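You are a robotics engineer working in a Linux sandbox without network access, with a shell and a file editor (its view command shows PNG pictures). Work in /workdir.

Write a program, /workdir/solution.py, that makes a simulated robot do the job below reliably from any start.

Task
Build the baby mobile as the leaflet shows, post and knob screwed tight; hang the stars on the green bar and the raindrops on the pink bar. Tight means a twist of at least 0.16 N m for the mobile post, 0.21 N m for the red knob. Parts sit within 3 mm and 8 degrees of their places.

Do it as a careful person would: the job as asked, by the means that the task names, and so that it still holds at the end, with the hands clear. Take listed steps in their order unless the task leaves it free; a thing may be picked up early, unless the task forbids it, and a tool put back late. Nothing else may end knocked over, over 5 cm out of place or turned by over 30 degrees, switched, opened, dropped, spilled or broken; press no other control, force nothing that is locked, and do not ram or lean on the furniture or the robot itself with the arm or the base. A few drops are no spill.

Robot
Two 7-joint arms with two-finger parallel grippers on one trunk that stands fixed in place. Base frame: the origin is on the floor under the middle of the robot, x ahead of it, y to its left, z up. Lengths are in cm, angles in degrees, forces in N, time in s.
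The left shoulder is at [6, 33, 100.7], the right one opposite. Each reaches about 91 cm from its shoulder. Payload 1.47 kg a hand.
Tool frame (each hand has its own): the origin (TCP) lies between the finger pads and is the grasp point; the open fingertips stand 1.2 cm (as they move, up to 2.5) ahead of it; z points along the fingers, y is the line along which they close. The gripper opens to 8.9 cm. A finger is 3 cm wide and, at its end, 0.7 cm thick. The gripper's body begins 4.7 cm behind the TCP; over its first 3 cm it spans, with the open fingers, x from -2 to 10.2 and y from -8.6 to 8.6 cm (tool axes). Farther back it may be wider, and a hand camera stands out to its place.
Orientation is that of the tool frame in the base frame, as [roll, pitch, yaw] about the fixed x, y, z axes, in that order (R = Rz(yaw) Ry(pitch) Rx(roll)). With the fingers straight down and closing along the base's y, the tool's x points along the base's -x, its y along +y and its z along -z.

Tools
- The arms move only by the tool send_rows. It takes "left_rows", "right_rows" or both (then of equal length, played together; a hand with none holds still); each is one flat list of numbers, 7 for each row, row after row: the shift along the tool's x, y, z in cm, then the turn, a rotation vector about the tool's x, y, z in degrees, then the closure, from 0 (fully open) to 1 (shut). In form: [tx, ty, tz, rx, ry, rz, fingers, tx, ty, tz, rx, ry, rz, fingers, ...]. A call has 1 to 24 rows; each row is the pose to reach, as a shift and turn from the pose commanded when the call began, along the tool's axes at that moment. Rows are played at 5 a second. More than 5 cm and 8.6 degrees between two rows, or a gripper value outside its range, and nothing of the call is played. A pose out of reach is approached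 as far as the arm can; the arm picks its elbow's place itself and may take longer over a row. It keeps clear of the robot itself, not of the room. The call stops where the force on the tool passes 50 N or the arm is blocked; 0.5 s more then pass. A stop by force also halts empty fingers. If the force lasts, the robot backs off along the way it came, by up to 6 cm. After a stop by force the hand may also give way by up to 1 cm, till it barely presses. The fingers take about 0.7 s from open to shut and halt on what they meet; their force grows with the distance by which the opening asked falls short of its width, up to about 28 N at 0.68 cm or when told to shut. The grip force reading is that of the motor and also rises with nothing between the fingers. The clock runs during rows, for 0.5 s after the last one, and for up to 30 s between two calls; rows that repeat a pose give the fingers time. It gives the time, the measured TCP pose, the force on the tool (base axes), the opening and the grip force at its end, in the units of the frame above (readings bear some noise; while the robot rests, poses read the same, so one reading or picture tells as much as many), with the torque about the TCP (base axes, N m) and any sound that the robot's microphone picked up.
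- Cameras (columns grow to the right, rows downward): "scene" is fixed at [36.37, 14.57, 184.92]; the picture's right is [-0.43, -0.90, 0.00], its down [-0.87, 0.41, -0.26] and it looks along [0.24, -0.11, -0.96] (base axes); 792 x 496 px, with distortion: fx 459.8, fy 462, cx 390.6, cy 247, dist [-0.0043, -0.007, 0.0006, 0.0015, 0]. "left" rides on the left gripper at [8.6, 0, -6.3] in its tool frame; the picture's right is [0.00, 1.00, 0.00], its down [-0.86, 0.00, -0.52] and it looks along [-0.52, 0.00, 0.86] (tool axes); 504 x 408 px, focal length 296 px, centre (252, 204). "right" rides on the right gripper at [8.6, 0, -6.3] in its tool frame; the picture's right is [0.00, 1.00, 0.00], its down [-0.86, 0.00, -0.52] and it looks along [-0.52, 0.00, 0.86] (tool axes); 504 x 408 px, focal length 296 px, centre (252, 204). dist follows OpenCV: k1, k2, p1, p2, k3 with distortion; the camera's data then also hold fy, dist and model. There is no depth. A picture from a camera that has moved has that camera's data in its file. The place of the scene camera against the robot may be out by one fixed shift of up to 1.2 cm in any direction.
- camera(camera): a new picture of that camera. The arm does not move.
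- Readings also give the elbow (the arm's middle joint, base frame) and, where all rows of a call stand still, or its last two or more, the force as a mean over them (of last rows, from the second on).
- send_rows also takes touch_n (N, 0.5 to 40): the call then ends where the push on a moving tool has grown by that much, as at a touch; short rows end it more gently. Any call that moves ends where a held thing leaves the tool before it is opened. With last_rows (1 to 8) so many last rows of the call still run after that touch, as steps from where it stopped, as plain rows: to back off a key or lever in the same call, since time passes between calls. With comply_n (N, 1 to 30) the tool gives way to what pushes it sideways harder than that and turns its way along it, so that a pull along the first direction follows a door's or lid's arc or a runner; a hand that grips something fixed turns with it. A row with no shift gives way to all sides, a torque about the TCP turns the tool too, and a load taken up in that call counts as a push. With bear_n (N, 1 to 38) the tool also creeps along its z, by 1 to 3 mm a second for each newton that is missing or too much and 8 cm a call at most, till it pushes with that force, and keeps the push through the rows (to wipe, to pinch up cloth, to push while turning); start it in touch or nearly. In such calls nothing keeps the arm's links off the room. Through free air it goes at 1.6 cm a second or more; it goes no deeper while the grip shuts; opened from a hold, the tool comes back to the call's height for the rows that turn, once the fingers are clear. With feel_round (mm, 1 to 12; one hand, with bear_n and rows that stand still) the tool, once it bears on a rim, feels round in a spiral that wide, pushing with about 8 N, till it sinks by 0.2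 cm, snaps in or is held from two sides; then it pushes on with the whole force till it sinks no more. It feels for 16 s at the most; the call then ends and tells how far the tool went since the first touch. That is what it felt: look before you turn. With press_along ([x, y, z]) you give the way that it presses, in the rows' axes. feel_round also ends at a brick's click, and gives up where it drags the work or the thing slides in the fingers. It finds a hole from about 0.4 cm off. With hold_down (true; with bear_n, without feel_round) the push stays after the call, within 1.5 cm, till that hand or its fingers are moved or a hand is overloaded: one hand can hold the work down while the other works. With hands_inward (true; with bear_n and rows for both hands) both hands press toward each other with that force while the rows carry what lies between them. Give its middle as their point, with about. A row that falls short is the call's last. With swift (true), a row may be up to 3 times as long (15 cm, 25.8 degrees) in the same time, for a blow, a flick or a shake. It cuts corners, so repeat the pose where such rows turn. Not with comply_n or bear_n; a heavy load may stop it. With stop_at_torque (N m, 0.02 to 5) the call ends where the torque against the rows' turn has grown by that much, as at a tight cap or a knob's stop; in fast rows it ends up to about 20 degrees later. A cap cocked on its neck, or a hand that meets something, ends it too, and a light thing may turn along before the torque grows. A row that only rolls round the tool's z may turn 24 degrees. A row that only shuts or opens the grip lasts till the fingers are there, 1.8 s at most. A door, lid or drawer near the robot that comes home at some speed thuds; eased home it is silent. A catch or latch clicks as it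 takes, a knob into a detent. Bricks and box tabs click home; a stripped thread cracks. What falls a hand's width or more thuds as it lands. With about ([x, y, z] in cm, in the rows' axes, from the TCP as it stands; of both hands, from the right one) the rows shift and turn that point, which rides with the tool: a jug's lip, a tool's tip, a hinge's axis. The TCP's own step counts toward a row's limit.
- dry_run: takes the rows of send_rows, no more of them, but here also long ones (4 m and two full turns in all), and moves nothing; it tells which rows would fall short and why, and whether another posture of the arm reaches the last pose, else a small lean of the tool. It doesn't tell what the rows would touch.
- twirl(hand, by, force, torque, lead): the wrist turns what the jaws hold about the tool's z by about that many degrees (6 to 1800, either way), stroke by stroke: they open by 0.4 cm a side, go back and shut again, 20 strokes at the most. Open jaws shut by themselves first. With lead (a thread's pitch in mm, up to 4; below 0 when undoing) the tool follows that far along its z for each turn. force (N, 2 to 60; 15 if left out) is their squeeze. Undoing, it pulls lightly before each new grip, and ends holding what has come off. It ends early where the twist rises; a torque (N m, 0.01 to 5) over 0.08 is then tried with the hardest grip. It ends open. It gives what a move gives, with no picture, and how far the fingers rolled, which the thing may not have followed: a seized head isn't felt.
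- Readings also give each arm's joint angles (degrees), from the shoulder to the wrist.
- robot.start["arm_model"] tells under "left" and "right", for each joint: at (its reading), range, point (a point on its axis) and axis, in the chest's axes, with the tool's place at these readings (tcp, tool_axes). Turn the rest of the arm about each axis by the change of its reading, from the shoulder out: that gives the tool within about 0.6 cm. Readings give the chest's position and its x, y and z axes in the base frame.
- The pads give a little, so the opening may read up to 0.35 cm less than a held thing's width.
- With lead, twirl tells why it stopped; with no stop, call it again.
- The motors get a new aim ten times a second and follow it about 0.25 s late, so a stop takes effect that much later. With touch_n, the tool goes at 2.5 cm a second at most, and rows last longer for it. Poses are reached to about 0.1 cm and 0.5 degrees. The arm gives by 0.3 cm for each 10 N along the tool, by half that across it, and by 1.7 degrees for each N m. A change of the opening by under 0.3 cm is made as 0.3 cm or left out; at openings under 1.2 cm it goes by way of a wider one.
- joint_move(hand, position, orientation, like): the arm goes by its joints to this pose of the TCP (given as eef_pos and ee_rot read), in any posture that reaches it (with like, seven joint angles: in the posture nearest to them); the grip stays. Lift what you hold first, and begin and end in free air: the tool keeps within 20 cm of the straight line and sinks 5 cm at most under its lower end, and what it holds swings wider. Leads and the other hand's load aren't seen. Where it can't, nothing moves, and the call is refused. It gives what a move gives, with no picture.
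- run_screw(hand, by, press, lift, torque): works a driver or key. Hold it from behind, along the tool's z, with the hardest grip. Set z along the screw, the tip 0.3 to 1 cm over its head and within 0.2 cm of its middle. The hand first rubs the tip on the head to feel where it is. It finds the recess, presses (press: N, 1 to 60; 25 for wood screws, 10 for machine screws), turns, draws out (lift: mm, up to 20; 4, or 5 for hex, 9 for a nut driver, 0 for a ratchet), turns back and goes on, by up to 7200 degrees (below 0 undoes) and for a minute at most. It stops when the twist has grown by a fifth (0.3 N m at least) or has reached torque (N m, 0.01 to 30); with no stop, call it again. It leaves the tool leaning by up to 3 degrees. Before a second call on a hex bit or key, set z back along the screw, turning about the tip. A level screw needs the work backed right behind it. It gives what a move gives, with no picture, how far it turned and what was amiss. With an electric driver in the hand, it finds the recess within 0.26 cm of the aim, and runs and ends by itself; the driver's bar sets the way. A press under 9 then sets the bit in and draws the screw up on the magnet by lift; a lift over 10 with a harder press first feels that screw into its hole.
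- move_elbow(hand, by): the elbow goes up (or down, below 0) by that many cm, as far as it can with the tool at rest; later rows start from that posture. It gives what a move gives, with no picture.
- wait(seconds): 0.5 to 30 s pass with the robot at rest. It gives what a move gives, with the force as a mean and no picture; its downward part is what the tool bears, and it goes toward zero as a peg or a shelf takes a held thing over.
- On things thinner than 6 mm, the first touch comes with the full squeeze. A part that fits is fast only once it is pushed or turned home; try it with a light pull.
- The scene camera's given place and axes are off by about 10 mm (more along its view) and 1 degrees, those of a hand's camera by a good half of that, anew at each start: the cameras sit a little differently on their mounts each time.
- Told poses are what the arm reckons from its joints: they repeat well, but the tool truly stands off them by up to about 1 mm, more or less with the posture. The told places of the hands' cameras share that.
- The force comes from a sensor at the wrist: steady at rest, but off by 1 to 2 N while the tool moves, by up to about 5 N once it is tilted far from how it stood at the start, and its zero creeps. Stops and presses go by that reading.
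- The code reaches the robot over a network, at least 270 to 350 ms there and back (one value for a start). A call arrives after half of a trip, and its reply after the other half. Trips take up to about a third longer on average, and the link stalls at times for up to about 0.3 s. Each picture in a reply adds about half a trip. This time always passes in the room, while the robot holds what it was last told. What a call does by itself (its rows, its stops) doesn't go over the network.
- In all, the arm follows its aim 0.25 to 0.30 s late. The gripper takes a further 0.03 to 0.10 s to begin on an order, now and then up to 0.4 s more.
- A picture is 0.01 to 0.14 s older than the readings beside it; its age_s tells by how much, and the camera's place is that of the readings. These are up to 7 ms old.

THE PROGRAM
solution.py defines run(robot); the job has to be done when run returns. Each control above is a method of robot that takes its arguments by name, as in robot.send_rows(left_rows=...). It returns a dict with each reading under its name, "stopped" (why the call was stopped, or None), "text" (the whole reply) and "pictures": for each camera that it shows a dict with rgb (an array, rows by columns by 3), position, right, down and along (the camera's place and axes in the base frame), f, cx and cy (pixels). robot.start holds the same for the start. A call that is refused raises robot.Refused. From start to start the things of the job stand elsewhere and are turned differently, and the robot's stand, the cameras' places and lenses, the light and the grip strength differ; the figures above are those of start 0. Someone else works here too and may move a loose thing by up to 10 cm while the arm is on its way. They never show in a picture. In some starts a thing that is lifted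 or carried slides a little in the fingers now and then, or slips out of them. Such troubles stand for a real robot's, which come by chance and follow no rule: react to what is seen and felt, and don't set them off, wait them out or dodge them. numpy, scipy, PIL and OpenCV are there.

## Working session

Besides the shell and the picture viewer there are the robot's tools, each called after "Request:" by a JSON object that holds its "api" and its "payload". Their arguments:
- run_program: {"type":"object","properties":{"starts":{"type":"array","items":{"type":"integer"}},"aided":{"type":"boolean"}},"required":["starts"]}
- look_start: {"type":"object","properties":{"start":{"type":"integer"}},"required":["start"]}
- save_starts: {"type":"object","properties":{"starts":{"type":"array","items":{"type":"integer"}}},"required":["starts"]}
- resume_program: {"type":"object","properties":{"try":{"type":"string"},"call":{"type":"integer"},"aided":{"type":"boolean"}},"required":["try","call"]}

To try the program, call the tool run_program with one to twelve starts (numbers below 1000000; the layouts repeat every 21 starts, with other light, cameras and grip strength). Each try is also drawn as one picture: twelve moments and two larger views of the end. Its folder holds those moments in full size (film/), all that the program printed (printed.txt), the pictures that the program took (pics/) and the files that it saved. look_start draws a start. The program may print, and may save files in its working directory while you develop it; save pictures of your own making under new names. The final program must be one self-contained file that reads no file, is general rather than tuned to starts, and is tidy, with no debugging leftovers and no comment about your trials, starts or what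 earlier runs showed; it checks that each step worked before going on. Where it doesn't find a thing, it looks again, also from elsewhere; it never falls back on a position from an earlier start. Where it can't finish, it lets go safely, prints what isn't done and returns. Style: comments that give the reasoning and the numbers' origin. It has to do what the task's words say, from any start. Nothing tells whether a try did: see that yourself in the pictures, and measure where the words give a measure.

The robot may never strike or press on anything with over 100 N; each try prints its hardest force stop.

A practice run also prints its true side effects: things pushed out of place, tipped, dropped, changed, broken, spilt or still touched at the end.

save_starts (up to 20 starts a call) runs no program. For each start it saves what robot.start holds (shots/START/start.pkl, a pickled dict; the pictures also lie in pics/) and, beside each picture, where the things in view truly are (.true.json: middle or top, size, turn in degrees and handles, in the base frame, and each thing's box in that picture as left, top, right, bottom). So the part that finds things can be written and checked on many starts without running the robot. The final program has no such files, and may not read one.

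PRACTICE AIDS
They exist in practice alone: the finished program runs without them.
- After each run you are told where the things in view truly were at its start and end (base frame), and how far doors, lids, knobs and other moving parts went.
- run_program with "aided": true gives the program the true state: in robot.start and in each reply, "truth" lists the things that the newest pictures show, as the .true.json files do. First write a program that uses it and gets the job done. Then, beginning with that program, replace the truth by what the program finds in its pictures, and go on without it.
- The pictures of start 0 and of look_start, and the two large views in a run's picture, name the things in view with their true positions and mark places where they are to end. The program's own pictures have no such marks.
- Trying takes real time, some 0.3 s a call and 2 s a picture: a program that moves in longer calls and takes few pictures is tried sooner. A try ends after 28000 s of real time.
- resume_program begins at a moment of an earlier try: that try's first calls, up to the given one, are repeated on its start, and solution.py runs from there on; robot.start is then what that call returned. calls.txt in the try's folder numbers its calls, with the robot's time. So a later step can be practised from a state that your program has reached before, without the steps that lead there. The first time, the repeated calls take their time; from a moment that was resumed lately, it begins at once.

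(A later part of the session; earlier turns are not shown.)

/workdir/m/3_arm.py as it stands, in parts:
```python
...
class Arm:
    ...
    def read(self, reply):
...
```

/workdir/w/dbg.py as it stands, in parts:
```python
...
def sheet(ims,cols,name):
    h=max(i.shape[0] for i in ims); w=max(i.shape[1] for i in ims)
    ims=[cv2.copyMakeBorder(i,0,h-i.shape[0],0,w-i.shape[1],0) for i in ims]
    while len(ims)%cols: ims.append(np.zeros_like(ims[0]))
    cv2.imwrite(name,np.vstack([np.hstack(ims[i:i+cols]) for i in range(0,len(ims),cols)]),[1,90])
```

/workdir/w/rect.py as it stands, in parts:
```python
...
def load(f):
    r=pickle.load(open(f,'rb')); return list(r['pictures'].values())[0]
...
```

```bash
cd /workdir; cat m/3_arm.py; cat w/dev.py w/dbg.py w/lay.py w/t8.py
```

```text
# ---------------------------------------------------------------- arm kinematics

class Chain:
    """One arm's joints, in degrees, from the model that the robot gives at the start."""

    def __init__(self, start, side):
        model = start['arm_model'][side]
        chest, tool = shift(start['chest position']), shift(model['tcp'])
        chest[:3, :3] = np.transpose(start['chest axes'])
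        tool[:3, :3] = np.transpose(model['tool_axes'])
        self.tool = chest @ frame(tool[:3, 2], tool[:3, 0], place(tool))
        self.at, self.range = np.array(model['at']), np.array(model['range'])
        self.points = carry(chest, np.array(model['point']))
        self.axes = unit(np.array(model['axis']) @ chest[:3, :3].T)
        # With all joints at zero the arm stands straight up in the x-z plane.
        upright, points, axes = (part[0] for part in self.forward(np.zeros((1, 7))))
        self.shoulder = points[0]
        self.signs = np.sign(axes @ (Y + Z))
        links = np.diff(points[[0, 3, 4]], axis=0)
        self.lengths, self.slants = norm(links), np.arctan2(links[:, 0], links[:, 2])
        self.wrist_side, _, self.wrist_back = np.abs(place(upright) - points[4])

    def forward(self, joints):
        """Tool poses, joint points and joint axes for a stack of joint angles."""
        steps = turn(((joints - self.at)[..., None] * self.axes).reshape(-1, 3)).reshape(-1, 7, 4, 4)
        steps[..., :3, 3] = self.points - np.einsum('njab,jb->nja', steps[..., :3, :3], self.points)
        for j in range(1, 7):
            steps[:, j] = steps[:, j - 1] @ steps[:, j]
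        points = np.einsum('njab,jb->nja', steps[..., :3, :3], self.points) + place(steps)
        return steps[:, 6] @ self.tool, points, np.einsum('njab,jb->nja', steps[..., :3, :3], self.axes)

    def solve(self, poses):
        """Elbow-up joint angles for a stack of tool poses, and their strain (inf: out of reach)."""
        up, down = self.branch(poses, 1), self.branch(poses, -1)
        better = down[1] < up[1]
        return np.where(better[:, None], down[0], up[0]), np.where(better, down[1], up[1])

    def branch(self, poses, bend):
        """The wrist sits to the forearm's side of the tool's axis, so the two are found in turns."""
        along, (upper, fore) = poses[:, :3, 2], self.lengths
        back = place(poses) - self.wrist_back * along - self.shoulder
        forearm = unit(back) - 0.4 * Z
        for _ in range(6):
            side = -bend * unit(forearm - along * np.sum(forearm * along, 1, keepdims=True))
            wrist = back + self.wrist_side * side
            out, span = unit(wrist * (X + Y)), norm(wrist)
            elbow = np.arccos(np.clip((span ** 2 - upper ** 2 - fore ** 2) / (2 * upper * fore), -1, 1))
            lean = (np.arctan2(norm(wrist[:, :2]), wrist[:, 2])
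                    - np.arctan2(fore * np.sin(elbow), upper + fore * np.cos(elbow)))
            dip = (lean + elbow - self.slants[1])[:, None]
            before, forearm = forearm, out * np.sin(dip) + Z * np.cos(dip)
        hinge = np.cross(along, side)

        def roll(a, b, axis):
            return np.arctan2(np.sum(np.cross(a, b) * axis, 1), np.sum(a * b, 1))

        joints = np.degrees(np.column_stack([
            np.arctan2(out[:, 1], out[:, 0]), lean - self.slants[0], 0 * lean,
            elbow + self.slants[0] - self.slants[1], roll(np.cross(Z, out), hinge, forearm),
            roll(forearm, along, hinge), roll(-side, poses[:, :3, 0], along)])) * self.signs
        room = np.minimum(joints - self.range[:, 0], self.range[:, 1] - joints).min(1)
        elbow, wrist_turn, wrist_bend = np.degrees(elbow), np.abs(joints[:, 4]), np.abs(joints[:, 5])
        reached = (elbow > 12) & (room > 12) & (wrist_turn < 135) & (norm(forearm - before) < 0.02)
        # A straight elbow or wrist leaves the arm no way to make small corrections.
        strain = (2 * ramp(elbow, 40, 10) ** 2 + ramp(room, 40, 10) + ramp(wrist_bend, 35, 10)
                  + (wrist_turn / 110) ** 2 + (joints[:, 6] / 220) ** 2 + 0.5 * (bend < 0))
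        return joints, np.where(reached, strain, np.inf)

    def follow(self, poses, joints):
        """The joint angles by which the robot will track these rows, or None if it cannot.

        Like its controller, this takes the least joint motion from each row to the next.
        """
        path = []
        for pose in poses:
            before = joints
            for _ in range(8):
                now, points, axes = (part[0] for part in self.forward(joints[None]))
                error = np.r_[(place(pose) - place(now)) / 30,
                              np.radians(rotation_vector(pose @ inverse(now)))]
                if norm(error) < 2e-3:
                    break
                jacobian = np.vstack([np.cross(axes, place(now) - points).T / 30, axes.T])
                joints = joints + np.degrees(
                    jacobian.T @ np.linalg.solve(jacobian @ jacobian.T + 1e-3 * np.eye(6), error))
            room = np.minimum(joints - self.range[:, 0], self.range[:, 1] - joints).min()
            if norm(error) > 4e-3 or room < 2 or np.abs(joints - before).max() > 25:
                return None
            path.append(joints)

    def links(self, joints):
        """Balls along the forearm and wrist, for a stack of joint angles."""
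        points = self.forward(joints)[1]
        share = np.linspace(0, 1, 5)[:, None]
        return points[:, 3, None] * (1 - share) + points[:, 4, None] * share, np.full(5, 6.0)


def straight(start, goal, step=3.0, step_angle=7.0):
    """Rows along a straight line, with no more than these steps between them."""
    offset, vector = place(goal) - place(start), rotation_vector(goal @ inverse(start))
    count = int(max(norm(offset) / step, norm(vector) / step_angle)) + 1
    share = np.arange(1, count + 1)[:, None] / count
    poses = turn(share * vector) @ start
    poses[:, :3, 3] = place(start) + share * offset
    return poses


class Room:
    """What must not be touched: the table's plane and the skins of the given bodies."""

    FAR = 4.0  # larger gaps are all as good

    def __init__(self, bodies):
        points = [carry(b.pose, b.shape.skin) for b in bodies] + [np.zeros((1, 3))]
        self.tree = cKDTree(np.vstack(points))

    def gap(self, centres, radii, table=True):
        """For each set of balls, its least distance from anything."""
        distance = self.tree.query(centres, distance_upper_bound=np.max(radii) + self.FAR)[0]
        if table:
            distance = np.minimum(distance, centres[..., 2] - TABLE)
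        return np.minimum((distance - radii).min(-1), self.FAR)

    def hand_gap(self, poses, gap):
        balls = hand_balls(gap)
        return self.gap(carry(poses, balls[:, :3]), balls[:, 3])

    def body_gap(self, poses, shape, table=True):
        return self.gap(carry(poses, shape.skin[thin(shape.skin, 0.9)]), 0, table)


# ---------------------------------------------------------------- moving an arm

class Arm:
    """Moves one arm and keeps its latest readings."""

    def __init__(self, robot, side):
        self.robot, self.side = robot, side
        self.chain = Chain(robot.start, side)
        self.outward = np.sign(self.chain.shoulder[1])
        self.mount = np.eye(4)  # the camera's true pose against its told one
        self.closure, self.held, self.parked = 0.0, None, False
        self.random = np.random.default_rng(0)
        self.read(robot.start)

    def read(self, reply):
        def reading(name):
            return np.array(reply[f'{self.side}_{name}'], float)

        self.pose = shift(reading('eef_pos'))
        self.pose[:3, :3] = Rotation.from_euler('xyz', reading('ee_rot'), degrees=True).as_matrix()
        self.joints, self.gap = reading('joint angles'), float(reading('finger_gap'))
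        self.force, self.torque = reading('contact_force'), reading('torque')

    def send(self, poses, **options):
        """Plays the poses as rows; tells why it stopped, if it did.

        Rows count from the measured pose, so each call also makes up for the last one's error.
        """
        self.parked = False
        for first in range(0, len(poses), 24):
            steps = inverse(self.pose) @ np.array(poses[first:first + 24])
            rows = np.c_[place(steps), rotation_vector(steps), np.full(len(steps), self.closure)]
            reply = self.robot.send_rows(**{self.side + '_rows': rows.ravel().tolist()}, **options)
            self.read(reply)
            if self.held and self.gap < 0.3:
                raise Trouble(f'the {self.held.name} slipped out of the fingers')
            if reply['stopped']:
                return reply['stopped']
        return None

    def play(self, poses):
        stopped = self.send(poses)
        if stopped or norm(place(self.pose) - place(poses[-1])) > 1.0:
            raise Trouble(f'the {self.side} arm did not arrive: {stopped or "out of reach"}')

    def line(self, goal, step=3.0, step_angle=7.0):
        self.play(straight(self.pose, goal, step, step_angle))

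    def settle(self, goal):
        """Goes to a near pose as exactly as the readings can tell."""
        for _ in range(3):
            self.line(goal, 1.5, 5)
            if (norm(place(goal) - place(self.pose)) < 0.035
                    and norm(rotation_vector(goal @ inverse(self.pose))) < 0.16):
                break

    def feel(self, goal, step=0.2, force=3.0):
        """Goes slowly toward the goal; True if it touched something on the way."""
        return bool(self.send(straight(self.pose, goal, step, 2), touch_n=force))

    def fingers(self, gap):
        self.closure = float(np.clip(1 - gap / OPEN, 0, 1))
        self.send([self.pose])

    def clearance(self, room, poses, joints):
        """The least distance of hand, forearm and load from anything, for each pose."""
        gaps = np.minimum(room.hand_gap(poses, self.gap), room.gap(*self.chain.links(joints)))
        if self.held:
            gaps = np.minimum(gaps, room.body_gap(poses @ self.held.pose, self.held.shape))
        # The arm's own column stands under its shoulder; the hand is about 12 cm in radius.
        return np.minimum(gaps, norm((place(poses) - self.chain.shoulder)[:, :2]) - 22)

    def rows_along(self, corners):
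        """Evenly spaced rows, and their joint angles, along a polyline of joint angles."""
        joints = np.vstack([np.linspace(a, b, int(np.abs(b - a).max() / 2) + 2)
                            for a, b in zip(corners, corners[1:])])
        poses = self.chain.forward(joints)[0]
        steps = inverse(poses[:-1]) @ poses[1:]
        size = np.maximum(norm(place(steps)) / (3.0 if self.held else 4.0),
                          norm(rotation_vector(steps)) / 7.5)
        length = np.r_[0, np.cumsum(size)]
        marks = np.linspace(0, length[-1], int(length[-1]) + 2)
        joints = np.column_stack([np.interp(marks, length, column) for column in joints.T])
        return self.chain.forward(joints)[0], joints

    def route(self, goal, room, hazard):
        """Rows to the goal that keep clear of the room, or None.

        It tries the straight way in joint space, then ever longer detours over two random corners.
        hazard(points) is the price of carrying the load along those points.
        """
        (end,), (strain,) = self.chain.solve(goal[None])
        if strain == np.inf:
            return None
        start, count = self.joints, 400
        share = self.random.choice((0, 0.15, 0.35), (count, 2, 1)) * [[1], [-1]] + [[0], [1]]
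        detour = self.random.normal((0, -14, 0, 6, 0, 0, 0), (14, 14, 0, 18, 0, 10, 0), (count, 2, 7))
        detour[..., 5] -= detour[..., 1] + detour[..., 3]  # the wrist keeps the tool's pitch
        detour *= np.linspace(0, 1.5, count)[:, None, None]
        middle = np.clip(start + share * (end - start) + detour, *(self.chain.range + (8, -8)).T)
        corners = np.concatenate([np.tile(start, (count, 1, 1)), middle, np.tile(end, (count, 1, 1))], 1)
        halves = np.concatenate([corners, (corners[:, 1:] + corners[:, :-1]) / 2], 1)
        points = place(self.chain.forward(halves[:, [0, 4, 1, 5, 2, 6, 3]].reshape(-1, 7))[0])
        points = points.reshape(count, 7, 3)
        price = norm(np.diff(points, axis=1)).sum(1) + 0.1 * norm(np.diff(corners, axis=1)).sum(1)
        if self.held:
            price += hazard(points)
        at_ends = self.clearance(room, np.array([self.pose, goal]), np.array([start, end]))
        for margin in (2.5, 1.2):  # the arm cuts corners by about 1 cm
            for way in corners[np.argsort(price)]:
                poses, joints = self.rows_along(way)
                poses[-1] = goal
                gone = np.r_[0, np.cumsum(norm(np.diff(place(poses), axis=0)))]
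                need = np.minimum(margin, np.minimum(at_ends[0] + gone / 8,
                                                     at_ends[1] + (gone[-1] - gone) / 8) - 0.25)
                if (self.clearance(room, poses, joints) < need).any():
                    continue
                joints = self.chain.follow(poses, start)
                if joints is not None and room.gap(*self.chain.links(joints)).min() > 0.5:
                    return poses[1:]
        return None

    def reset_posture(self, goal):
        """Takes the elbow-up posture that all plans assume; rows slowly drift away from it."""
        joints = self.chain.solve(goal[None])[0][0]
        angles = Rotation.from_matrix(goal[:3, :3]).as_euler('xyz', degrees=True)
        self.read(self.robot.joint_move(hand=self.side, position=place(goal).tolist(),
                                        orientation=angles.tolist(), like=joints.tolist()))

    @property
    def parking(self):
        """Beside the work, high over the table, the camera facing away from the robot."""
        return frame(-Z, X + 0.4 * self.outward * Y, self.chain.shoulder + (27, 12 * self.outward, 3))
import pickle,glob,time,sys,os,json
exec(''.join(open(f).read() for f in sorted(glob.glob('/workdir/m/[0-8]*.py'))))
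np.set_printoptions(precision=2,suppress=True,linewidth=170)
exec(open('/workdir/w/dbg.py').read())
def fingers_of(gap): return [Body('f',s,shift((0,d*gap/2,fingertip(gap))),True) for s,d in zip(FINGERS,(-1,1))]
def survey(st,side):
    d=f'/workdir/runs/014_start{st}/'
    TB=[b for b in truth_bodies(pickle.load(open(d+'scene.pkl','rb'))['truth'])]
    D=[pickle.load(open(d+f'{side}{k}.pkl','rb')) for k in range(8)]
    cam=Camera(D[0]['pic'],D[0]['tool'])
    return TB,cam,[View(x['pic'],cam,x['tool'],fingers_of(x['gap'])) for x in D]
def truth_bodies(T):
    out=[]
    for t in T:
        n=t['name']; c=np.array(t['centre'],float); yaw=t['yaw']
        if 'foot' in n: b=Body('foot',FOOT,shift([c[0],c[1],t['foot_top_z'][0]]))
        elif 'post' in n: b=Body('post',POST,shift(c)@turn(Z*yaw)@turn(Y*(93.5 if t['tilt']==94 else t['tilt']))@shift(-11.4*Z))
        elif 'drum' in n: b=Body('drum',DRUM,shift(c))
        elif 'knob' in n: b=Body('knob',KNOB,shift(c))
        elif 'green' in n: b=Body('green',GREEN,shift(c)@turn(Z*yaw))
        elif 'pink' in n: b=Body('pink',PINK,shift(c)@turn(Z*yaw))
        elif 'star' in n: b=Body('star',STAR,shift(c)@turn(Z*(yaw+90))@shift(X*2.4))
        elif 'rain' in n: b=Body('drop',RAINDROP,shift(c)@turn(Z*(yaw+90))@shift(X*2.97))
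        elif 'leaf' in n: b=Body('leaflet',LEAFLET,shift([c[0],c[1],TABLE])@turn(Z*yaw)@shift(-Y*9.65))
        out.append(b)
    return out
def draw(view,bodies,others=(),s=2,search=True,crop=False):
    im=cv2.resize(np.clip(view.rgb*128,0,255).astype(np.uint8)[:,:,::-1],None,fx=s,fy=s,interpolation=cv2.INTER_CUBIC).copy()
    allp=[]
    for b in bodies:
        o=Outline(view,b,[x for x in (*bodies,*others) if x is not b])
        if not len(o.edges): continue
        l,px,n=o.projected(); l,n,off,m=o.search(0.15); sc=view.matrix[0,0]/l[:,2]; allp.append(px)
        ag=m*ramp(np.abs(off)-0.04*sc,2,1)
        for p,a in zip(px,ag): cv2.circle(im,tuple(int(round(v*8)) for v in (p+.5)*s-.5),8,(255,255,0) if a>.5 else (255,0,255),-1,shift=3)
    if crop and allp:
        P=np.vstack(allp)*s; a=np.maximum(P.min(0)-25,0).astype(int); b=(P.max(0)+25).astype(int); im=im[a[1]:b[1],a[0]:b[0]]
    return im
def sheet(ims,cols,name):
    h=max(i.shape[0] for i in ims); w=max(i.shape[1] for i in ims)
    ims=[cv2.copyMakeBorder(i,0,h-i.shape[0],0,w-i.shape[1],0) for i in ims]
    while len(ims)%cols: ims.append(np.zeros_like(ims[0]))
    cv2.imwrite(name,np.vstack([np.hstack(ims[i:i+cols]) for i in range(0,len(ims),cols)]),[1,90])
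exec(open('/workdir/w/dev.py').read())
import json
COL=dict(wood=(90,160,220),white=(255,255,255),shade=(255,255,255),green=(60,180,60),pink=(200,150,255),red=(30,30,220),yellow=(0,220,255),blue=(230,140,50),paper=(190,200,200),steel=(80,80,80),hole=(0,0,0))
def top(B,title='',s=3.4):
    im=np.full((int(85*s),int(125*s),3),110,np.uint8)
    px=lambda P:np.int32(np.c_[(65-P[:,1])*s,(115-P[:,0])*s])
    for y in(33,-33):
        for r in(64.5,72): cv2.circle(im,tuple(px(np.array([[6,y]]))[0].tolist()),int(r*s),(60,60,60),1)
    for b in B:
        for p in b.shape.pieces: cv2.fillConvexPoly(im,cv2.convexHull(px(carry(b.pose,p.corners))),COL[p.colour])
    cv2.putText(im,title,(5,20),0,.7,(0,0,0),2); return im
def layout(st): return truth_bodies(json.load(open(f'/workdir/shots/{st}/pics/000_scene.true.json'))['things'])
if __name__=='__main__' and 'lay' in sys.argv[0]:
    sheet([top(layout(s),str(s)) for s in range(21)],4,'w/a.jpg')
exec(open('/workdir/w/dev.py').read())
spots=grid(115,.6); spots=spots[in_work_area(spots)]+TABLE*Z
ims=[]
for st in map(int,sys.argv[2:]):
    S=pickle.load(open(f'shots/{st}/start.pkl','rb')); p=S['pictures']['scene']; v=View(p,Camera(p))
    TB=truth_bodies(json.load(open(f'shots/{st}/pics/000_scene.true.json'))['things'])
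    found=[]; txt=''; t=time.time()
    for n,sh in (("leaflet",LEAFLET),):
        r=locate(Body(n,sh),[v],found,spots)
        if r: 
            found.append(r.body); e=min([norm(b.middle-r.body.middle) for b in TB if b.name==n]+[99]); txt+=f' {n[:3]}{sh.rest_of(r.body.pose)} {e:.1f}/{r.support:.2f}'
        else: txt+=f' {n}:NONE'
    print(st,round(time.time()-t,1),txt,flush=True)
    ims.append(draw(v,found,s=.8))
sheet(ims,3,sys.argv[1])
```

```bash
cd /workdir; cat w/t9.py; cat w/summary.txt | head -60; cat solution.py | head -80; cat shots/0/pics/000_scene.true.json | head -c 3500
```

```text
exec(open('/workdir/w/dev.py').read())
st=13
TB,cam,V=survey(st,'right')
T=[t for k in range(8) for t in pickle.load(open(f'runs/014_start{st}/right{k}.pkl','rb'))['truth'] if 'leaf' in t['name']]
b=truth_bodies(T)[0]
p=pickle.load(open(f'runs/014_start{st}/scene.pkl','rb'))['pic']; c=Camera(p); v=View(p,c)
B=[x for x in TB if x.name!='leaflet']; fit(B,[FIXED]*len(B),[v],reaches=(4,3,2,1.2,.6,.3),camera=c)
r=fit([b],[LYING],[v])[0]; print(r.support,place(r.body.pose)-place(b.pose))
x,z=np.meshgrid(np.arange(-22,22,.05),np.arange(27.5,-1,-.05))
P=np.stack([x,(z-.3)*15.2/26.2,z],-1); px=v.project(carry(r.body.pose,P)).astype(np.float32)
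im=np.clip(cv2.remap(v.rgb,px[...,0],px[...,1],cv2.INTER_CUBIC)*128,0,255).astype(np.uint8)[:,:,::-1].copy()
for gx in range(-20,21,5): cv2.line(im,(int((gx+22)*20),0),(int((gx+22)*20),600),(255,0,0),1); cv2.putText(im,str(gx),(int((gx+22)*20),12),0,.5,(255,0,0))
for gz in range(0,27,5): cv2.line(im,(0,int((27.5-gz)*20)),(900,int((27.5-gz)*20)),(255,0,0),1); cv2.putText(im,str(gz),(0,int((27.5-gz)*20)),0,.5,(255,0,0))
cv2.imwrite('w/a.jpg',im)
0 [42.51, 25.48, 101.16] [36.8, -13.38, 108.59] [180.0, 0.0, -180.0] [-0.0, 0.0, 100.7] [ 36.37  14.57 184.92] 459.8 296.3
     mobile foot [58.6, 2.3, 75.9] [15.0, 15.0, 3.8] 176.0 0 [74.0, 77.7]
     mobile drum [71.7, 17.8, 75.5] [5.6, 5.6, 3.0] -98.0 0 [74.0, 77.0]
     green cross bar [54.0, 29.3, 74.8] [27.6, 2.4, 1.6] -88.0 0 [74.0, 75.6]
     pink cross bar [60.5, 26.8, 74.8] [27.6, 2.4, 1.6] 86.0 0 [74.0, 75.6]
     wooden star [58.9, -13.0, 74.8] [5.9, 1.6, 8.4] -85.0 90 [74.0, 75.6]
     wooden star [76.2, -25.4, 74.8] [5.9, 1.6, 8.4] -123.0 90 [74.0, 75.6]
     wooden raindrop [59.2, -24.9, 74.8] [4.6, 1.6, 9.5] -118.0 90 [74.0, 75.6]
     wooden raindrop [79.2, -13.8, 74.8] [4.6, 1.6, 9.5] -83.0 90 [74.0, 75.6]
     mobile post [69.1, 28.0, 76.1] [4.4, 4.4, 22.8] 175.0 90 [73.9, 78.4]
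     red knob [73.4, 2.8, 75.4] [3.2, 3.2, 2.8] 120.0 0 [74.0, 76.8]
1 [57.68, 27.3, 99.87] [43.07, -16.8, 101.4] [-180.0, 0.1, -179.9] [0.01, 0.0, 100.7] [ 40.62 -11.85 179.19] 472.1 296.3
     mobile foot [59.3, 4.0, 75.9] [15.0, 15.0, 3.8] 12.0 0 [74.0, 77.7]
     mobile drum [71.2, 40.8, 75.5] [5.6, 5.6, 3.0] -175.0 0 [74.0, 77.0]
     green cross bar [52.3, 29.5, 74.8] [27.6, 2.4, 1.6] 79.0 0 [74.0, 75.6]
     pink cross bar [59.9, 33.7, 74.8] [27.6, 2.4, 1.6] 90.0 0 [74.0, 75.6]
     wooden star [56.5, -15.1, 74.8] [5.9, 1.6, 8.4] -95.0 90 [74.0, 75.6]
     wooden star [70.6, -22.1, 74.8] [5.9, 1.6, 8.4] -86.0 90 [74.0, 75.6]
     wooden raindrop [59.2, -27.3, 74.8] [4.6, 1.6, 9.5] -70.0 90 [74.0, 75.6]
     wooden raindrop [69.0, -12.5, 74.8] [4.6, 1.6, 9.5] -91.0 90 [74.0, 75.6]
     mobile post [78.3, 28.0, 75.6] [4.4, 4.4, 22.8] 163.0 94 [72.7, 78.5]
     red knob [72.2, 17.9, 75.4] [3.2, 3.2, 2.8] -134.0 0 [74.0, 76.8]
2 [56.93, 22.46, 98.7] [39.53, -24.08, 106.99] [180.0, 0.0, 180.0] [0.0, 0.02, 100.71] [ 20.29  62.4  198.6 ] 653.0 296.3
     mobile foot [67.9, -6.7, 75.9] [15.0, 15.0, 3.8] -178.0 0 [74.0, 77.7]
     mobile drum [85.4, 18.3, 75.5] [5.6, 5.6, 3.0] -22.0 0 [74.0, 77.0]
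     green cross bar [64.1, 29.7, 74.8] [27.6, 2.4, 1.6] 94.0 0 [74.0, 75.6]
     pink cross bar [70.2, 21.0, 74.8] [27.6, 2.4, 1.6] -90.0 0 [74.0, 75.6]
     wooden star [68.1, -22.3, 74.8] [5.9, 1.6, 8.4] -84.0 90 [74.0, 75.6]
     wooden star [81.6, -32.7, 74.8] [5.9, 1.6, 8.4] -98.0 90 [74.0, 75.6]
     wooden raindrop [68.1, -32.7, 74.8] [4.6, 1.6, 9.5] -95.0 90 [74.0, 75.6]
     wooden raindrop [80.6, -22.5, 74.8] [4.6, 1.6, 9.5] -81.0 90 [74.0, 75.6]
     mobile post [60.9, 7.8, 75.2] [4.4, 4.4, 22.8] 138.0 90 [72.7, 77.8]
     red knob [74.9, 31.2, 75.4] [3.2, 3.2, 2.8] 174.0 0 [74.0, 76.8]
3 [44.09, 14.16, 100.67] [52.04, -32.46, 104.05] [-180.0, -0.1, -179.8] [-0.01, -0.02, 100.72] [ 30.61  11.51 183.74] 509.5 296.3
     mobile foot [62.2, -7.1, 75.9] [15.0, 15.0, 3.8] -156.0 0 [74.0, 77.7]
     mobile drum [85.5, 25.6, 75.5] [5.6, 5.6, 3.0] 71.0 0 [74.0, 77.0]
     green cross bar [53.8, 23.6, 74.8] [27.6, 2.4, 1.6] 78.0 0 [74.0, 75.6]
     pink cross bar [73.7, 33.9, 74.8] [27.6, 2.4, 1.6] -95.0 0 [74.0, 75.6]
     wooden star [58.8, -22.9, 74.8] [5.9, 1.6, 8.4] -70.0 90 [74.0, 75.6]
     wooden star [70.3, -30.0, 74.8] [5.9, 1.6, 8.4] -90.0 90 [74.0, 75.6]
     wooden raindrop [70.7, -38.9, 74.8] [4.6, 1.6, 9.5] -75.0 90 [74.0, 75.6]
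     wooden raindrop [71.8, -21.7, 74.8] [4.6, 1.6, 9.5] -87.0 90 [74.0, 75.6]
     mobile post [87.1, -0.1, 75.6] [4.4, 4.4, 22.8] 26.0 94 [72.7, 78.5]
     red knob [69.4, 7.5, 75.4] [3.2, 3.2, 2.8] 142.0 0 [74.0, 76.8]
     leaflet [88.7, -41.4, 87.3] [42.0, 19.3, 26.5] -91.0 0 [74.0, 100.5]
4 [43.37, 16.12, 100.69] [32.84, -62.7, 103.16] [180.0, -0.1, -180.0] [0.0, 0.01, 100.68] [ 46.1  -29.47 191.03] 665.9 296.3
     mobile foot [63.3, -7.3, 75.9] [15.0, 15.0, 3.8] 106.0 0 [74.0, 77.7]
     mobile drum [80.1, 20.3, 75.5] [5.6, 5.6, 3.0] -78.0 0 [74.0, 77.0]
     green cross bar [59.3, 19.0, 74.8] [27.6, 2.4, 1.6] -89.0 0 [74.0, 75.6]
     pink cross bar [65.2, 21.0, 74.8] [27.6, 2.4, 1.6] -90.0 0 [74.0, 75.6]
     wooden star [62.3, -23.3, 74.8] [5.9, 1.6, 8.4] -89.0 90 [74.0, 75.6]
     wooden star [80.3, -36.8, 74.8] [5.9, 1.6, 8.4] -77.0 90 [74.0, 75.6]
     wooden raindrop [67.1, -34.6, 74.8] [4.6, 1.6, 9.5] -115.0 90 [74.0, 75.6]
     wooden raindrop [75.9, -21.6, 74.8] [4.6, 1.6, 9.5] -106.0 90 [74.0, 75.6]
     mobile post [71.7, 15.6, 75.6] [4.4, 4.4, 22.8] -102.0 94 [72.7, 78.5]
     red knob [79.2, 0.3, 75.4] [3.2, 3.2, 2.8] 50.0 0 [74.0, 76.8]
5 [33.62, 62.02, 105.43] [42.31, -18.77, 101.64] [-180.0, 0.0, 180.0] [0.0, -0.01, 100.68] [ 24.1   28.9  183.85] 495.1 296.3
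     mobile foot [60.7, 3.0, 75.9] [15.0, 15.0, 3.8] 74.0 0 [74.0, 77.7]
     mobile drum [71.7, 32.6, 75.5] [5.6, 5.6, 3.0] 161.0 0 [74.0, 77.0]
     green cross bar [52.6, 33.3, 74.8] [27.6, 2.4, 1.6] -97.0 0 [74.0, 75.6]
"""Builds the baby mobile: foot, post, drum, green bar, pink bar, knob, stars, raindrops.

Every part has a solid model. Its outline is fitted to the edges in the pictures, on the table,
in the fingers and on the mobile. A small planner chooses arm, grip and path from those poses.
Each step looks, acts and checks; one that did not work is begun again from a fresh look.

Units are cm, degrees, N and N m. A pose is a 4 x 4 matrix; most functions also take stacks.
"""
import itertools
from collections import namedtuple

import cv2
import numpy as np
from scipy.spatial import ConvexHull, cKDTree
from scipy.spatial.transform import Rotation

TABLE = 74.0  # height of the table top
X, Y, Z = np.eye(3)


class Trouble(Exception):
    """An attempt did not work; its step may be begun again from a fresh look."""


# ---------------------------------------------------------------- geometry

def norm(v):
    return np.linalg.norm(v, axis=-1)


def unit(v):
    return v / np.maximum(norm(v), 1e-9)[..., None]


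def ramp(value, zero, one):
    return np.clip((value - zero) / (one - zero), 0, 1)


def wrap(angle, period=360):
    return (angle + period / 2) % period - period / 2


def shift(offset):
    offset = np.asarray(offset, float)
    pose = np.tile(np.eye(4), offset.shape[:-1] + (1, 1))
    pose[..., :3, 3] = offset
    return pose


def turn(rotation_vector):
    vector = np.asarray(rotation_vector, float)
    pose = shift(np.zeros_like(vector))
    pose[..., :3, :3] = Rotation.from_rotvec(vector, degrees=True).as_matrix()
    return pose


def turns(axis, angles):
    return turn(np.outer(angles, axis))


def swing(pose, point, rotation_vector):
    """The pose after a turn about a point, both in the outer frame."""
    return shift(point) @ turn(rotation_vector) @ shift(-point) @ pose


def frame(z, x, origin=(0, 0, 0)):
    z = unit(np.asarray(z, float))
    y = unit(np.cross(z, x))
    pose = shift(origin)
    pose[:3, :3] = np.column_stack([np.cross(y, z), y, z])
    return pose


def place(pose):
    return pose[..., :3, 3]


def rotation_vector(pose):
    return Rotation.from_matrix(pose[..., :3, :3]).as_rotvec(degrees=True)

{"time_s": 0.0, "things": [{"name": "mobile foot", "centre": [58.6, 2.3, 75.9], "size": [15.0, 15.0, 3.8], "yaw": 176.0, "tilt": 0, "foot_top_z": [74.0, 77.7], "box": [362, 230, 424, 292]}, {"name": "mobile drum", "centre": [71.7, 17.8, 75.5], "size": [5.6, 5.6, 3.0], "yaw": -98.0, "tilt": 0, "foot_top_z": [74.0, 77.0], "box": [299, 227, 324, 252]}, {"name": "green cross bar", "centre": [54.0, 29.3, 74.8], "size": [27.6, 2.4, 1.6], "yaw": -88.0, "tilt": 0, "foot_top_z": [74.0, 75.6], "box": [243, 298, 350, 358]}, {"name": "pink cross bar", "centre": [60.5, 26.8, 74.8], "size": [27.6, 2.4, 1.6], "yaw": 86.0, "tilt": 0, "foot_top_z": [74.0, 75.6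], "box": [240, 274, 351, 321]}, {"name": "wooden star", "centre": [58.9, -13.0, 74.8], "size": [5.9, 1.6, 8.4], "yaw": -85.0, "tilt": 90, "foot_top_z": [74.0, 75.6], "box": [435, 217, 463, 251]}, {"name": "wooden star", "centre": [76.2, -25.4, 74.8], "size": [5.9, 1.6, 8.4], "yaw": -123.0, "tilt": 90, "foot_top_z": [74.0, 75.6], "box": [448, 139, 470, 171]}, {"name": "wooden raindrop", "centre": [59.2, -24.9, 74.8], "size": [4.6, 1.6, 9.5], "yaw": -118.0, "tilt": 90, "foot_top_z": [74.0, 75.6], "box": [480, 193, 499, 231]}, {"name": "wooden raindrop", "centre": [79.2, -13.8, 74.8], "size": [4.6, 1.6, 9.5], "yaw": -83.0, "tilt": 90, "foot_top_z": [74.0, 75.6], "box": [400, 146, 429, 180]}, {"name": "mobile post", "centre": [69.1, 28.0, 76.1], "size": [4.4, 4.4, 22.8], "yaw": 175.0, "tilt": 90, "foot_top_z": [73.9, 78.4], "box": [252, 220, 294, 312]}, {"name": "red knob", "centre": [73.4, 2.8, 75.4], "size": [3.2, 3.2, 2.8], "yaw": 120.0, "tilt": 0, "foot_top_z": [74.0, 76.8], "box": [358, 201, 371, 216]}]}
```

View /workdir/start0/pics/000_scene.png

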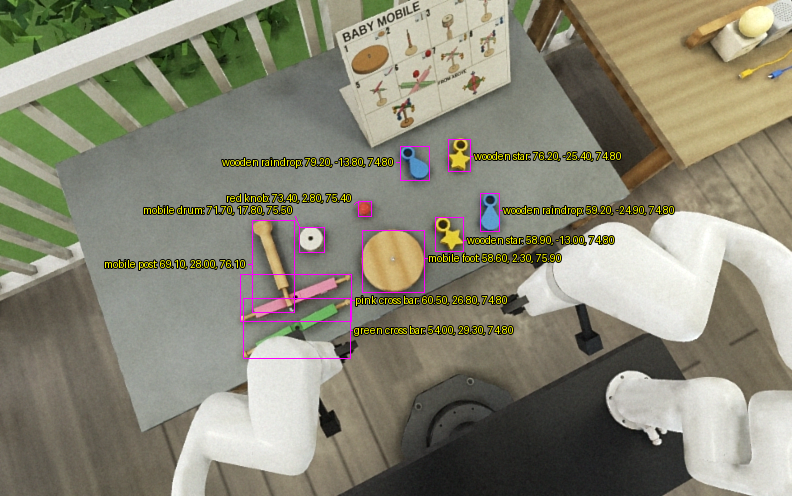

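```bash
cd /workdir; OMP_NUM_THREADS=1 python w/lay.py; ls runs runs/014_start0 runs/015*
```

```text
runs:
003_start20
004_start20
005_start20
006_start20
007_start20
008_start20
009_start20
010_start20
011_start41
012_start41
013_start41
014_start0
014_start10
014_start13
014_start3
014_start41
014_start6
015_start0

runs/014_start0:
calls.txt
film
film.png
left0.pkl
left1.pkl
left2.pkl
left3.pkl
left4.pkl
left5.pkl
left6.pkl
left7.pkl
pics
printed.txt
right0.pkl
right1.pkl
right2.pkl
right3.pkl
right4.pkl
right5.pkl
right6.pkl
right7.pkl
scene.pkl
solution.py
start.pkl

runs/015_start0:
calls.txt
film
film.png
pics
printed.txt
solution.pyTraceback (most recent call last):
  File "/workdir/w/lay.py", line 14, in <module>
    sheet([top(layout(s),str(s)) for s in range(21)],4,'w/a.jpg')
           ~~~^^^^^^^^^^^^^^^^^^
  File "/workdir/w/lay.py", line 10, in top
    for p in b.shape.pieces: cv2.fillConvexPoly(im,cv2.convexHull(px(carry(b.pose,p.corners))),COL[p.colour])
                                                                                               ~~~^^^^^^^^^^
KeyError: 'mask'
```

```bash
cd /workdir; sed -i "s/hole=(0,0,0))/hole=(0,0,0),mask=(150,160,160))/" w/lay.py; OMP_NUM_THREADS=1 python w/lay.py; cat runs/015_start0/printed.txt | tail -30; sed -n '/^def run/,$p' solution.py
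```

```text
[ 17.3  26.    7.1  93.8  -3.4  60.7 125. ] [59.82 -9.92 89.79] 8.6 chest axes: [[1.0, 0.0, 0.0], [0.0, 1.0, 0.0], [0.0, 0.0, 1.0]]
rest [59.81 -9.91 89.77] [ 58.42 -18.46  96.17] [ 8.673 -0.022 -6.385]
rest [59.81 -9.91 89.77] [ 58.42 -18.46  96.17] [ 8.673 -0.022 -6.385]
rest [59.81 -9.91 89.77] [ 58.42 -18.46  96.17] [ 8.673 -0.022 -6.385]
still [59.81 -9.91 89.77] [ 58.42 -18.46  96.17] [ 8.673 -0.022 -6.385]
still [59.81 -9.91 89.77] [ 58.42 -18.46  96.17] [ 8.673 -0.022 -6.385]
still [59.81 -9.91 89.77] [ 58.42 -18.46  96.17] [ 8.673 -0.022 -6.385]
still [59.81 -9.91 89.77] [ 58.42 -18.46  96.17] [ 8.673 -0.022 -6.385]
still [59.81 -9.91 89.77] [ 58.42 -18.46  96.17] [ 8.673 -0.022 -6.385]
still [59.81 -9.91 89.77] [ 58.42 -18.46  96.17] [ 8.673 -0.022 -6.385]
still [59.81 -9.91 89.77] [ 58.42 -18.46  96.17] [ 8.673 -0.022 -6.385]
still [59.81 -9.91 89.77] [ 58.42 -18.46  96.17] [ 8.673 -0.022 -6.385]
step [59.82 -9.93 90.3 ] [59.83 -9.92 90.29] [ 58.41 -18.46  96.67] [ 8.668  0.009 -6.365] [179.7, -0.1, -99.6] [ 0.083  0.509 -0.857]
step [59.83 -9.94 89.77] [59.82 -9.94 89.79] [ 58.42 -18.48  96.17] [ 8.665 -0.01  -6.365] [179.7, -0.1, -99.6] [ 0.083  0.509 -0.857]
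step [59.79 -9.92 90.3 ] [59.8  -9.92 90.29] [ 58.43 -18.46  96.68] [ 8.66  -0.04  -6.375] [179.7, -0.1, -99.6] [ 0.083  0.509 -0.857]
step [59.81 -9.94 89.78] [59.81 -9.93 89.79] [ 58.4  -18.47  96.17] [ 8.667 -0.001 -6.365] [179.7, -0.1, -99.6] [ 0.083  0.509 -0.857]
step [59.8  -9.93 90.24] [59.81 -9.93 90.24] [ 58.4  -18.46  96.65] [ 8.657  0.001 -6.395] [179.7, -0.1, -99.6] [ 0.083  0.509 -0.857]
step [59.88 -9.94 89.75] [59.87 -9.94 89.8 ] [ 58.42 -18.44  96.17] [ 8.634  0.045 -6.355] [179.7, -0.1, -99.6] [ 0.083  0.509 -0.857]
step [59.78 -9.95 90.24] [59.82 -9.94 90.26] [ 58.41 -18.46  96.66] [ 8.647  0.003 -6.385] [179.7, -0.1, -99.6] [ 0.083  0.509 -0.857]
step [59.83 -9.93 89.83] [59.81 -9.93 89.81] [ 58.42 -18.47  96.2 ] [ 8.663 -0.02  -6.375] [179.7, -0.1, -99.6] [ 0.083  0.509 -0.857]
step [59.81 -9.94 90.24] [59.82 -9.94 90.25] [ 58.4  -18.49  96.65] [ 8.678  0.008 -6.385] [179.7, -0.1, -99.6] [ 0.083  0.509 -0.857]
step [59.84 -9.94 89.74] [59.84 -9.94 89.76] [ 58.43 -18.47  96.16] [ 8.657  0.001 -6.385] [179.7, -0.1, -99.6] [ 0.083  0.509 -0.857]
big [53.87 -8.9  89.8 ] [53.91 -8.91 89.79] [ 52.47 -17.45  96.16] [ 8.672  0.029 -6.355] [179.7, -0.1, -99.6] [ 0.083  0.509 -0.857]
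big [59.84 -9.93 89.72] [59.81 -9.93 89.74] [ 58.43 -18.46  96.13] [ 8.652 -0.028 -6.375] [179.6, -0.1, -99.6] [ 0.083  0.509 -0.857]
big [53.83 -8.98 89.77] [53.88 -8.96 89.79] [ 52.45 -17.5   96.15] [ 8.67   0.019 -6.345] [179.8, -0.1, -99.6] [ 0.083  0.509 -0.857]
big [59.87 -9.9  89.77] [59.82 -9.89 89.74] [ 58.41 -18.45  96.16] [ 8.686 -0.004 -6.405] [179.6, -0.1, -99.6] [ 0.083  0.509 -0.857]
[ -8.   31.3  38.7  93.3 -21.1  63.2 -64. ]
[ -0.8  28.9  29.5  93.5 -15.5  62.1 -67.2] [59.78 -9.92 89.82] 71.7 chest axes: [[1.0, 0.0, 0.0], [0.0, 1.0, 0.0], [0.0, 0.0, 1.0]]
[-28.8 -36.5   3.5 137.7   2.4  78.7  -4.6]
[-28.8 -36.3   3.5 137.5   2.3  78.8  -4.6] [ 33.04 -45.02 103.65] 77.2 chest axes: [[1.0, 0.0, 0.0], [0.0, 1.0, 0.0], [0.0, 0.0, 1.0]]
def run(robot):
    a=Arm(robot,'right'); a.reset_posture(a.parking); room=Room([])
    g=frame(-Z,toward(-100),(60,-10,90))
    a.play(a.route(g,room,None)); print(a.joints,place(a.pose))
    r=robot.move_elbow(hand='right',by=15); a.read(r); print(a.joints,place(a.pose),r['t'],r['text'].split('\n')[-1])
    for k in range(3):
        a.read(robot.wait(seconds=0.5)); C=cam(robot,a); print('rest',place(a.pose),place(C),place(inverse(a.pose)@C))
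    for k in range(8):
        r=robot.send_rows(right_rows=[0,0,0,0,0,0,0]); a.read(r); C=cam(robot,a); print('still',place(a.pose),place(C),place(inverse(a.pose)@C))
    for k in range(10):
        r=robot.send_rows(right_rows=[0,0,-0.5*(-1)**k,0,0,0,0]); a.read(r); p=place(a.pose).copy(); C=cam(robot,a); a.read(robot.wait(seconds=0.5)); print('step',p,place(a.pose),place(C),place(inverse(a.pose)@C),r['right_ee_rot'],C[:3,2])
    for k in range(4):
        r=robot.send_rows(right_rows=[0,3*(-1)**k,0,0,0,0,0,0,6*(-1)**k,0,0,0,0,0]); a.read(r); p=place(a.pose).copy(); C=cam(robot,a); a.read(robot.wait(seconds=0.5)); print('big',p,place(a.pose),place(C),place(inverse(a.pose)@C),r['right_ee_rot'],C[:3,2])
    a.play([a.pose@turn(Z*t) for t in np.linspace(0,-200,11)[1:]]); print(a.joints)
    r=robot.move_elbow(hand='right',by=15); a.read(r); print(a.joints,place(a.pose),r['t'],r['text'].split('\n')[-1])
    a.play(a.route(a.parking,room,None)); print(a.joints)
    r=robot.move_elbow(hand='right',by=15); a.read(r); print(a.joints,place(a.pose),r['t'],r['text'].split('\n')[-1])
```

View /workdir/w/a.jpg

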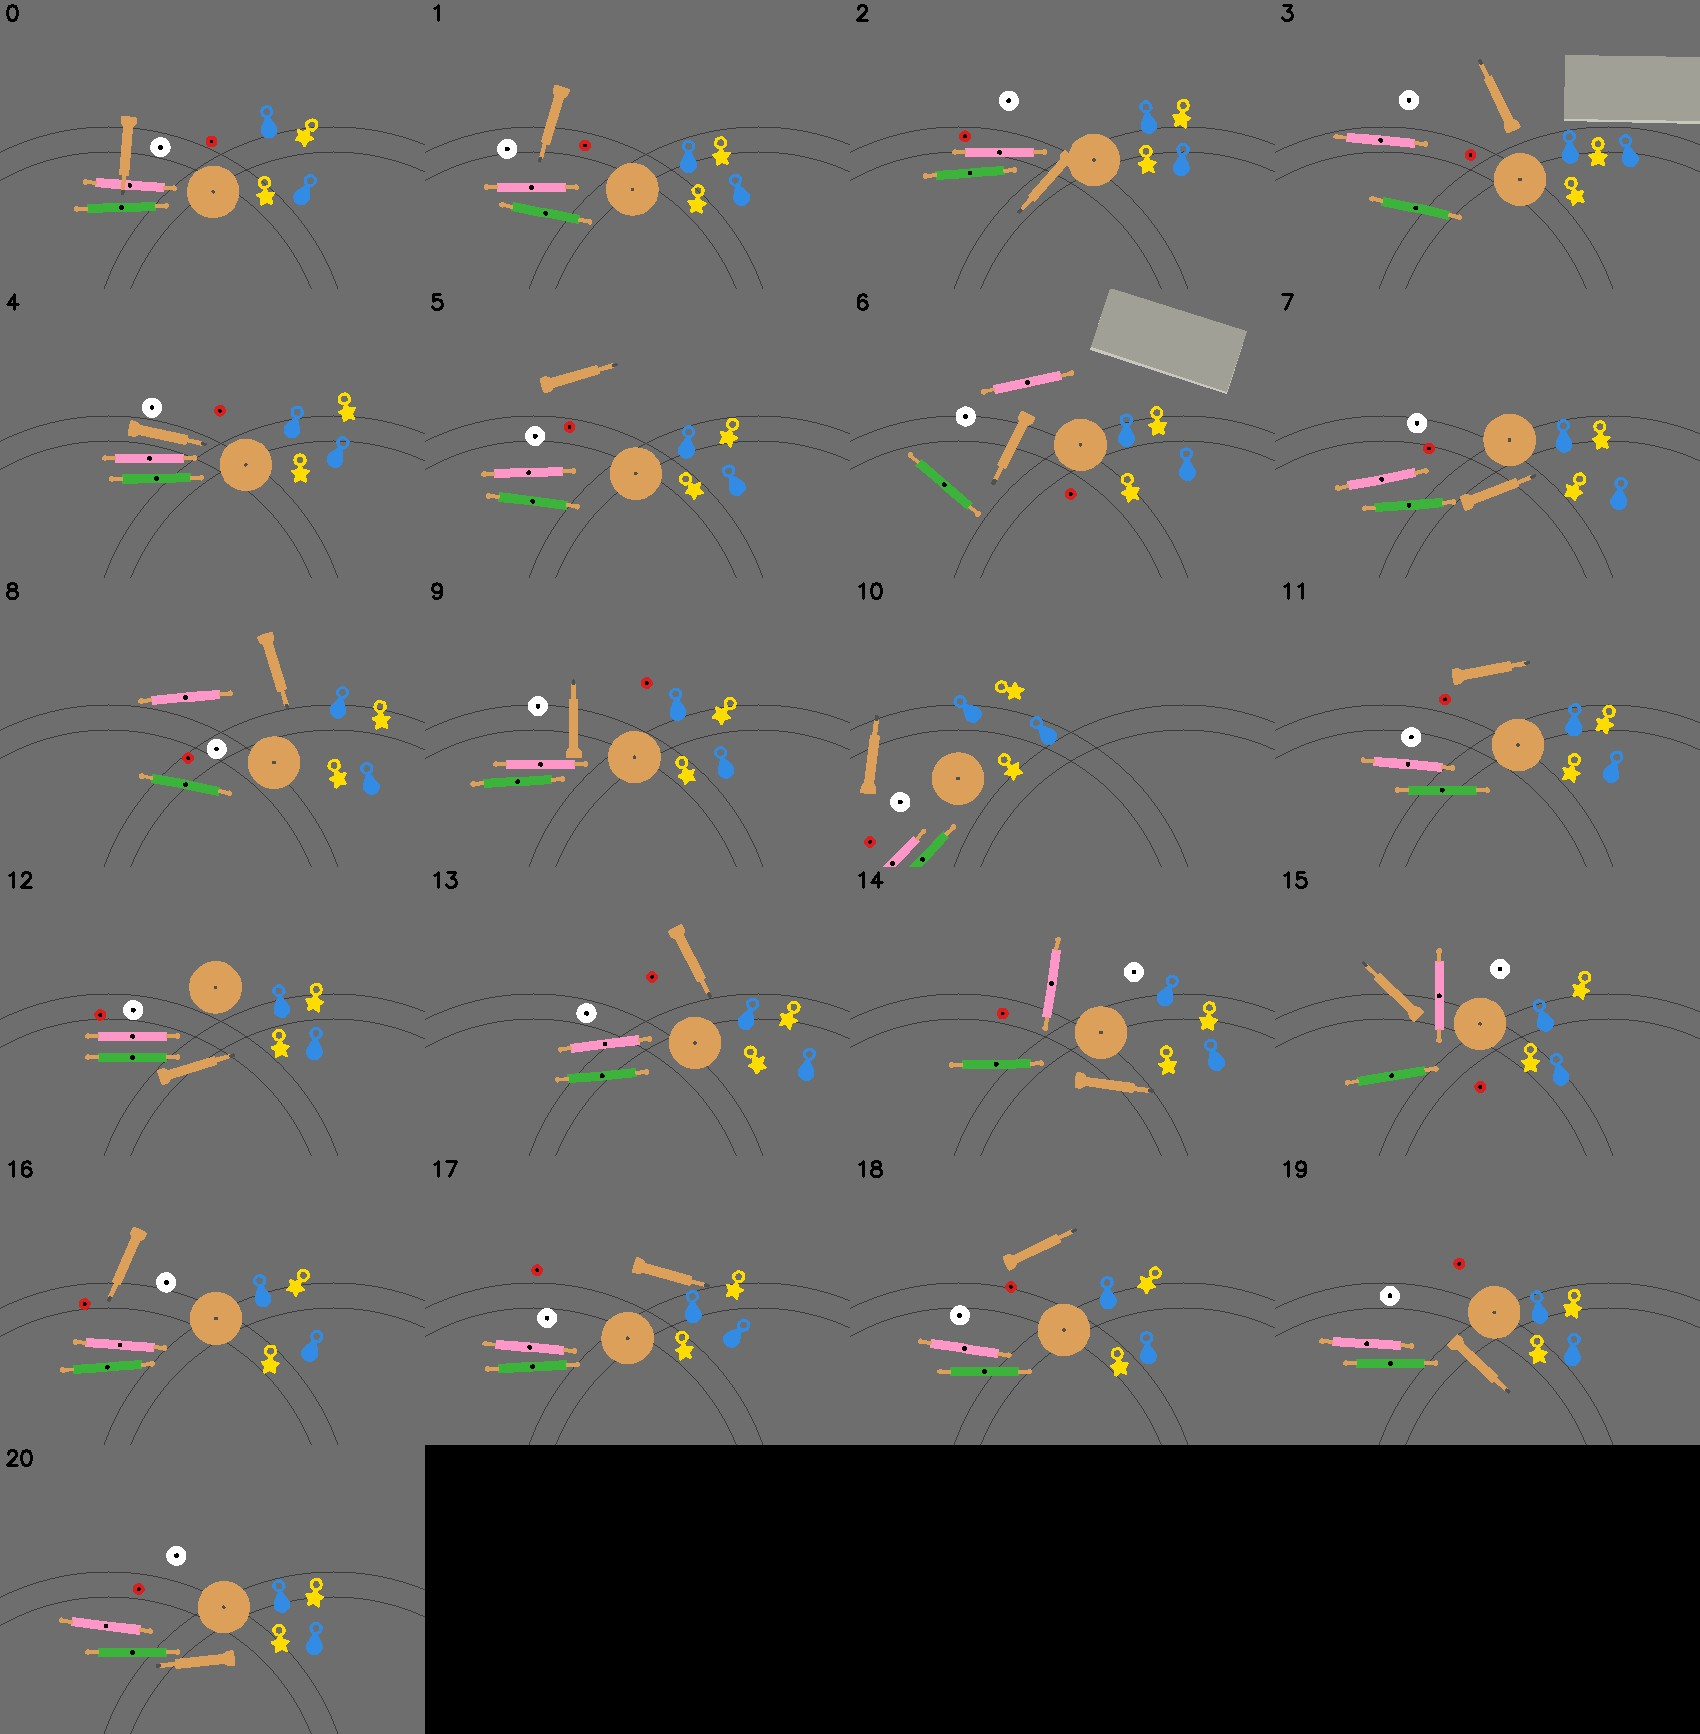

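```bash
cd /workdir; cat > w/sc.py <<'E'
exec(open('/workdir/w/dev.py').read())
ims=[]
for st in range(21):
    S=pickle.load(open(f'shots/{st}/start.pkl','rb')); p=S['pictures']['scene']
    im=cv2.resize(p['rgb'][:,:,::-1],(495,310),interpolation=cv2.INTER_AREA).copy(); cv2.putText(im,str(st),(5,20),0,.7,(0,0,255),2); ims.append(im)
sheet(ims,4,'w/a.jpg')
E
OMP_NUM_THREADS=1 python w/sc.py
```

```text
(no output)
```

View /workdir/w/a.jpg

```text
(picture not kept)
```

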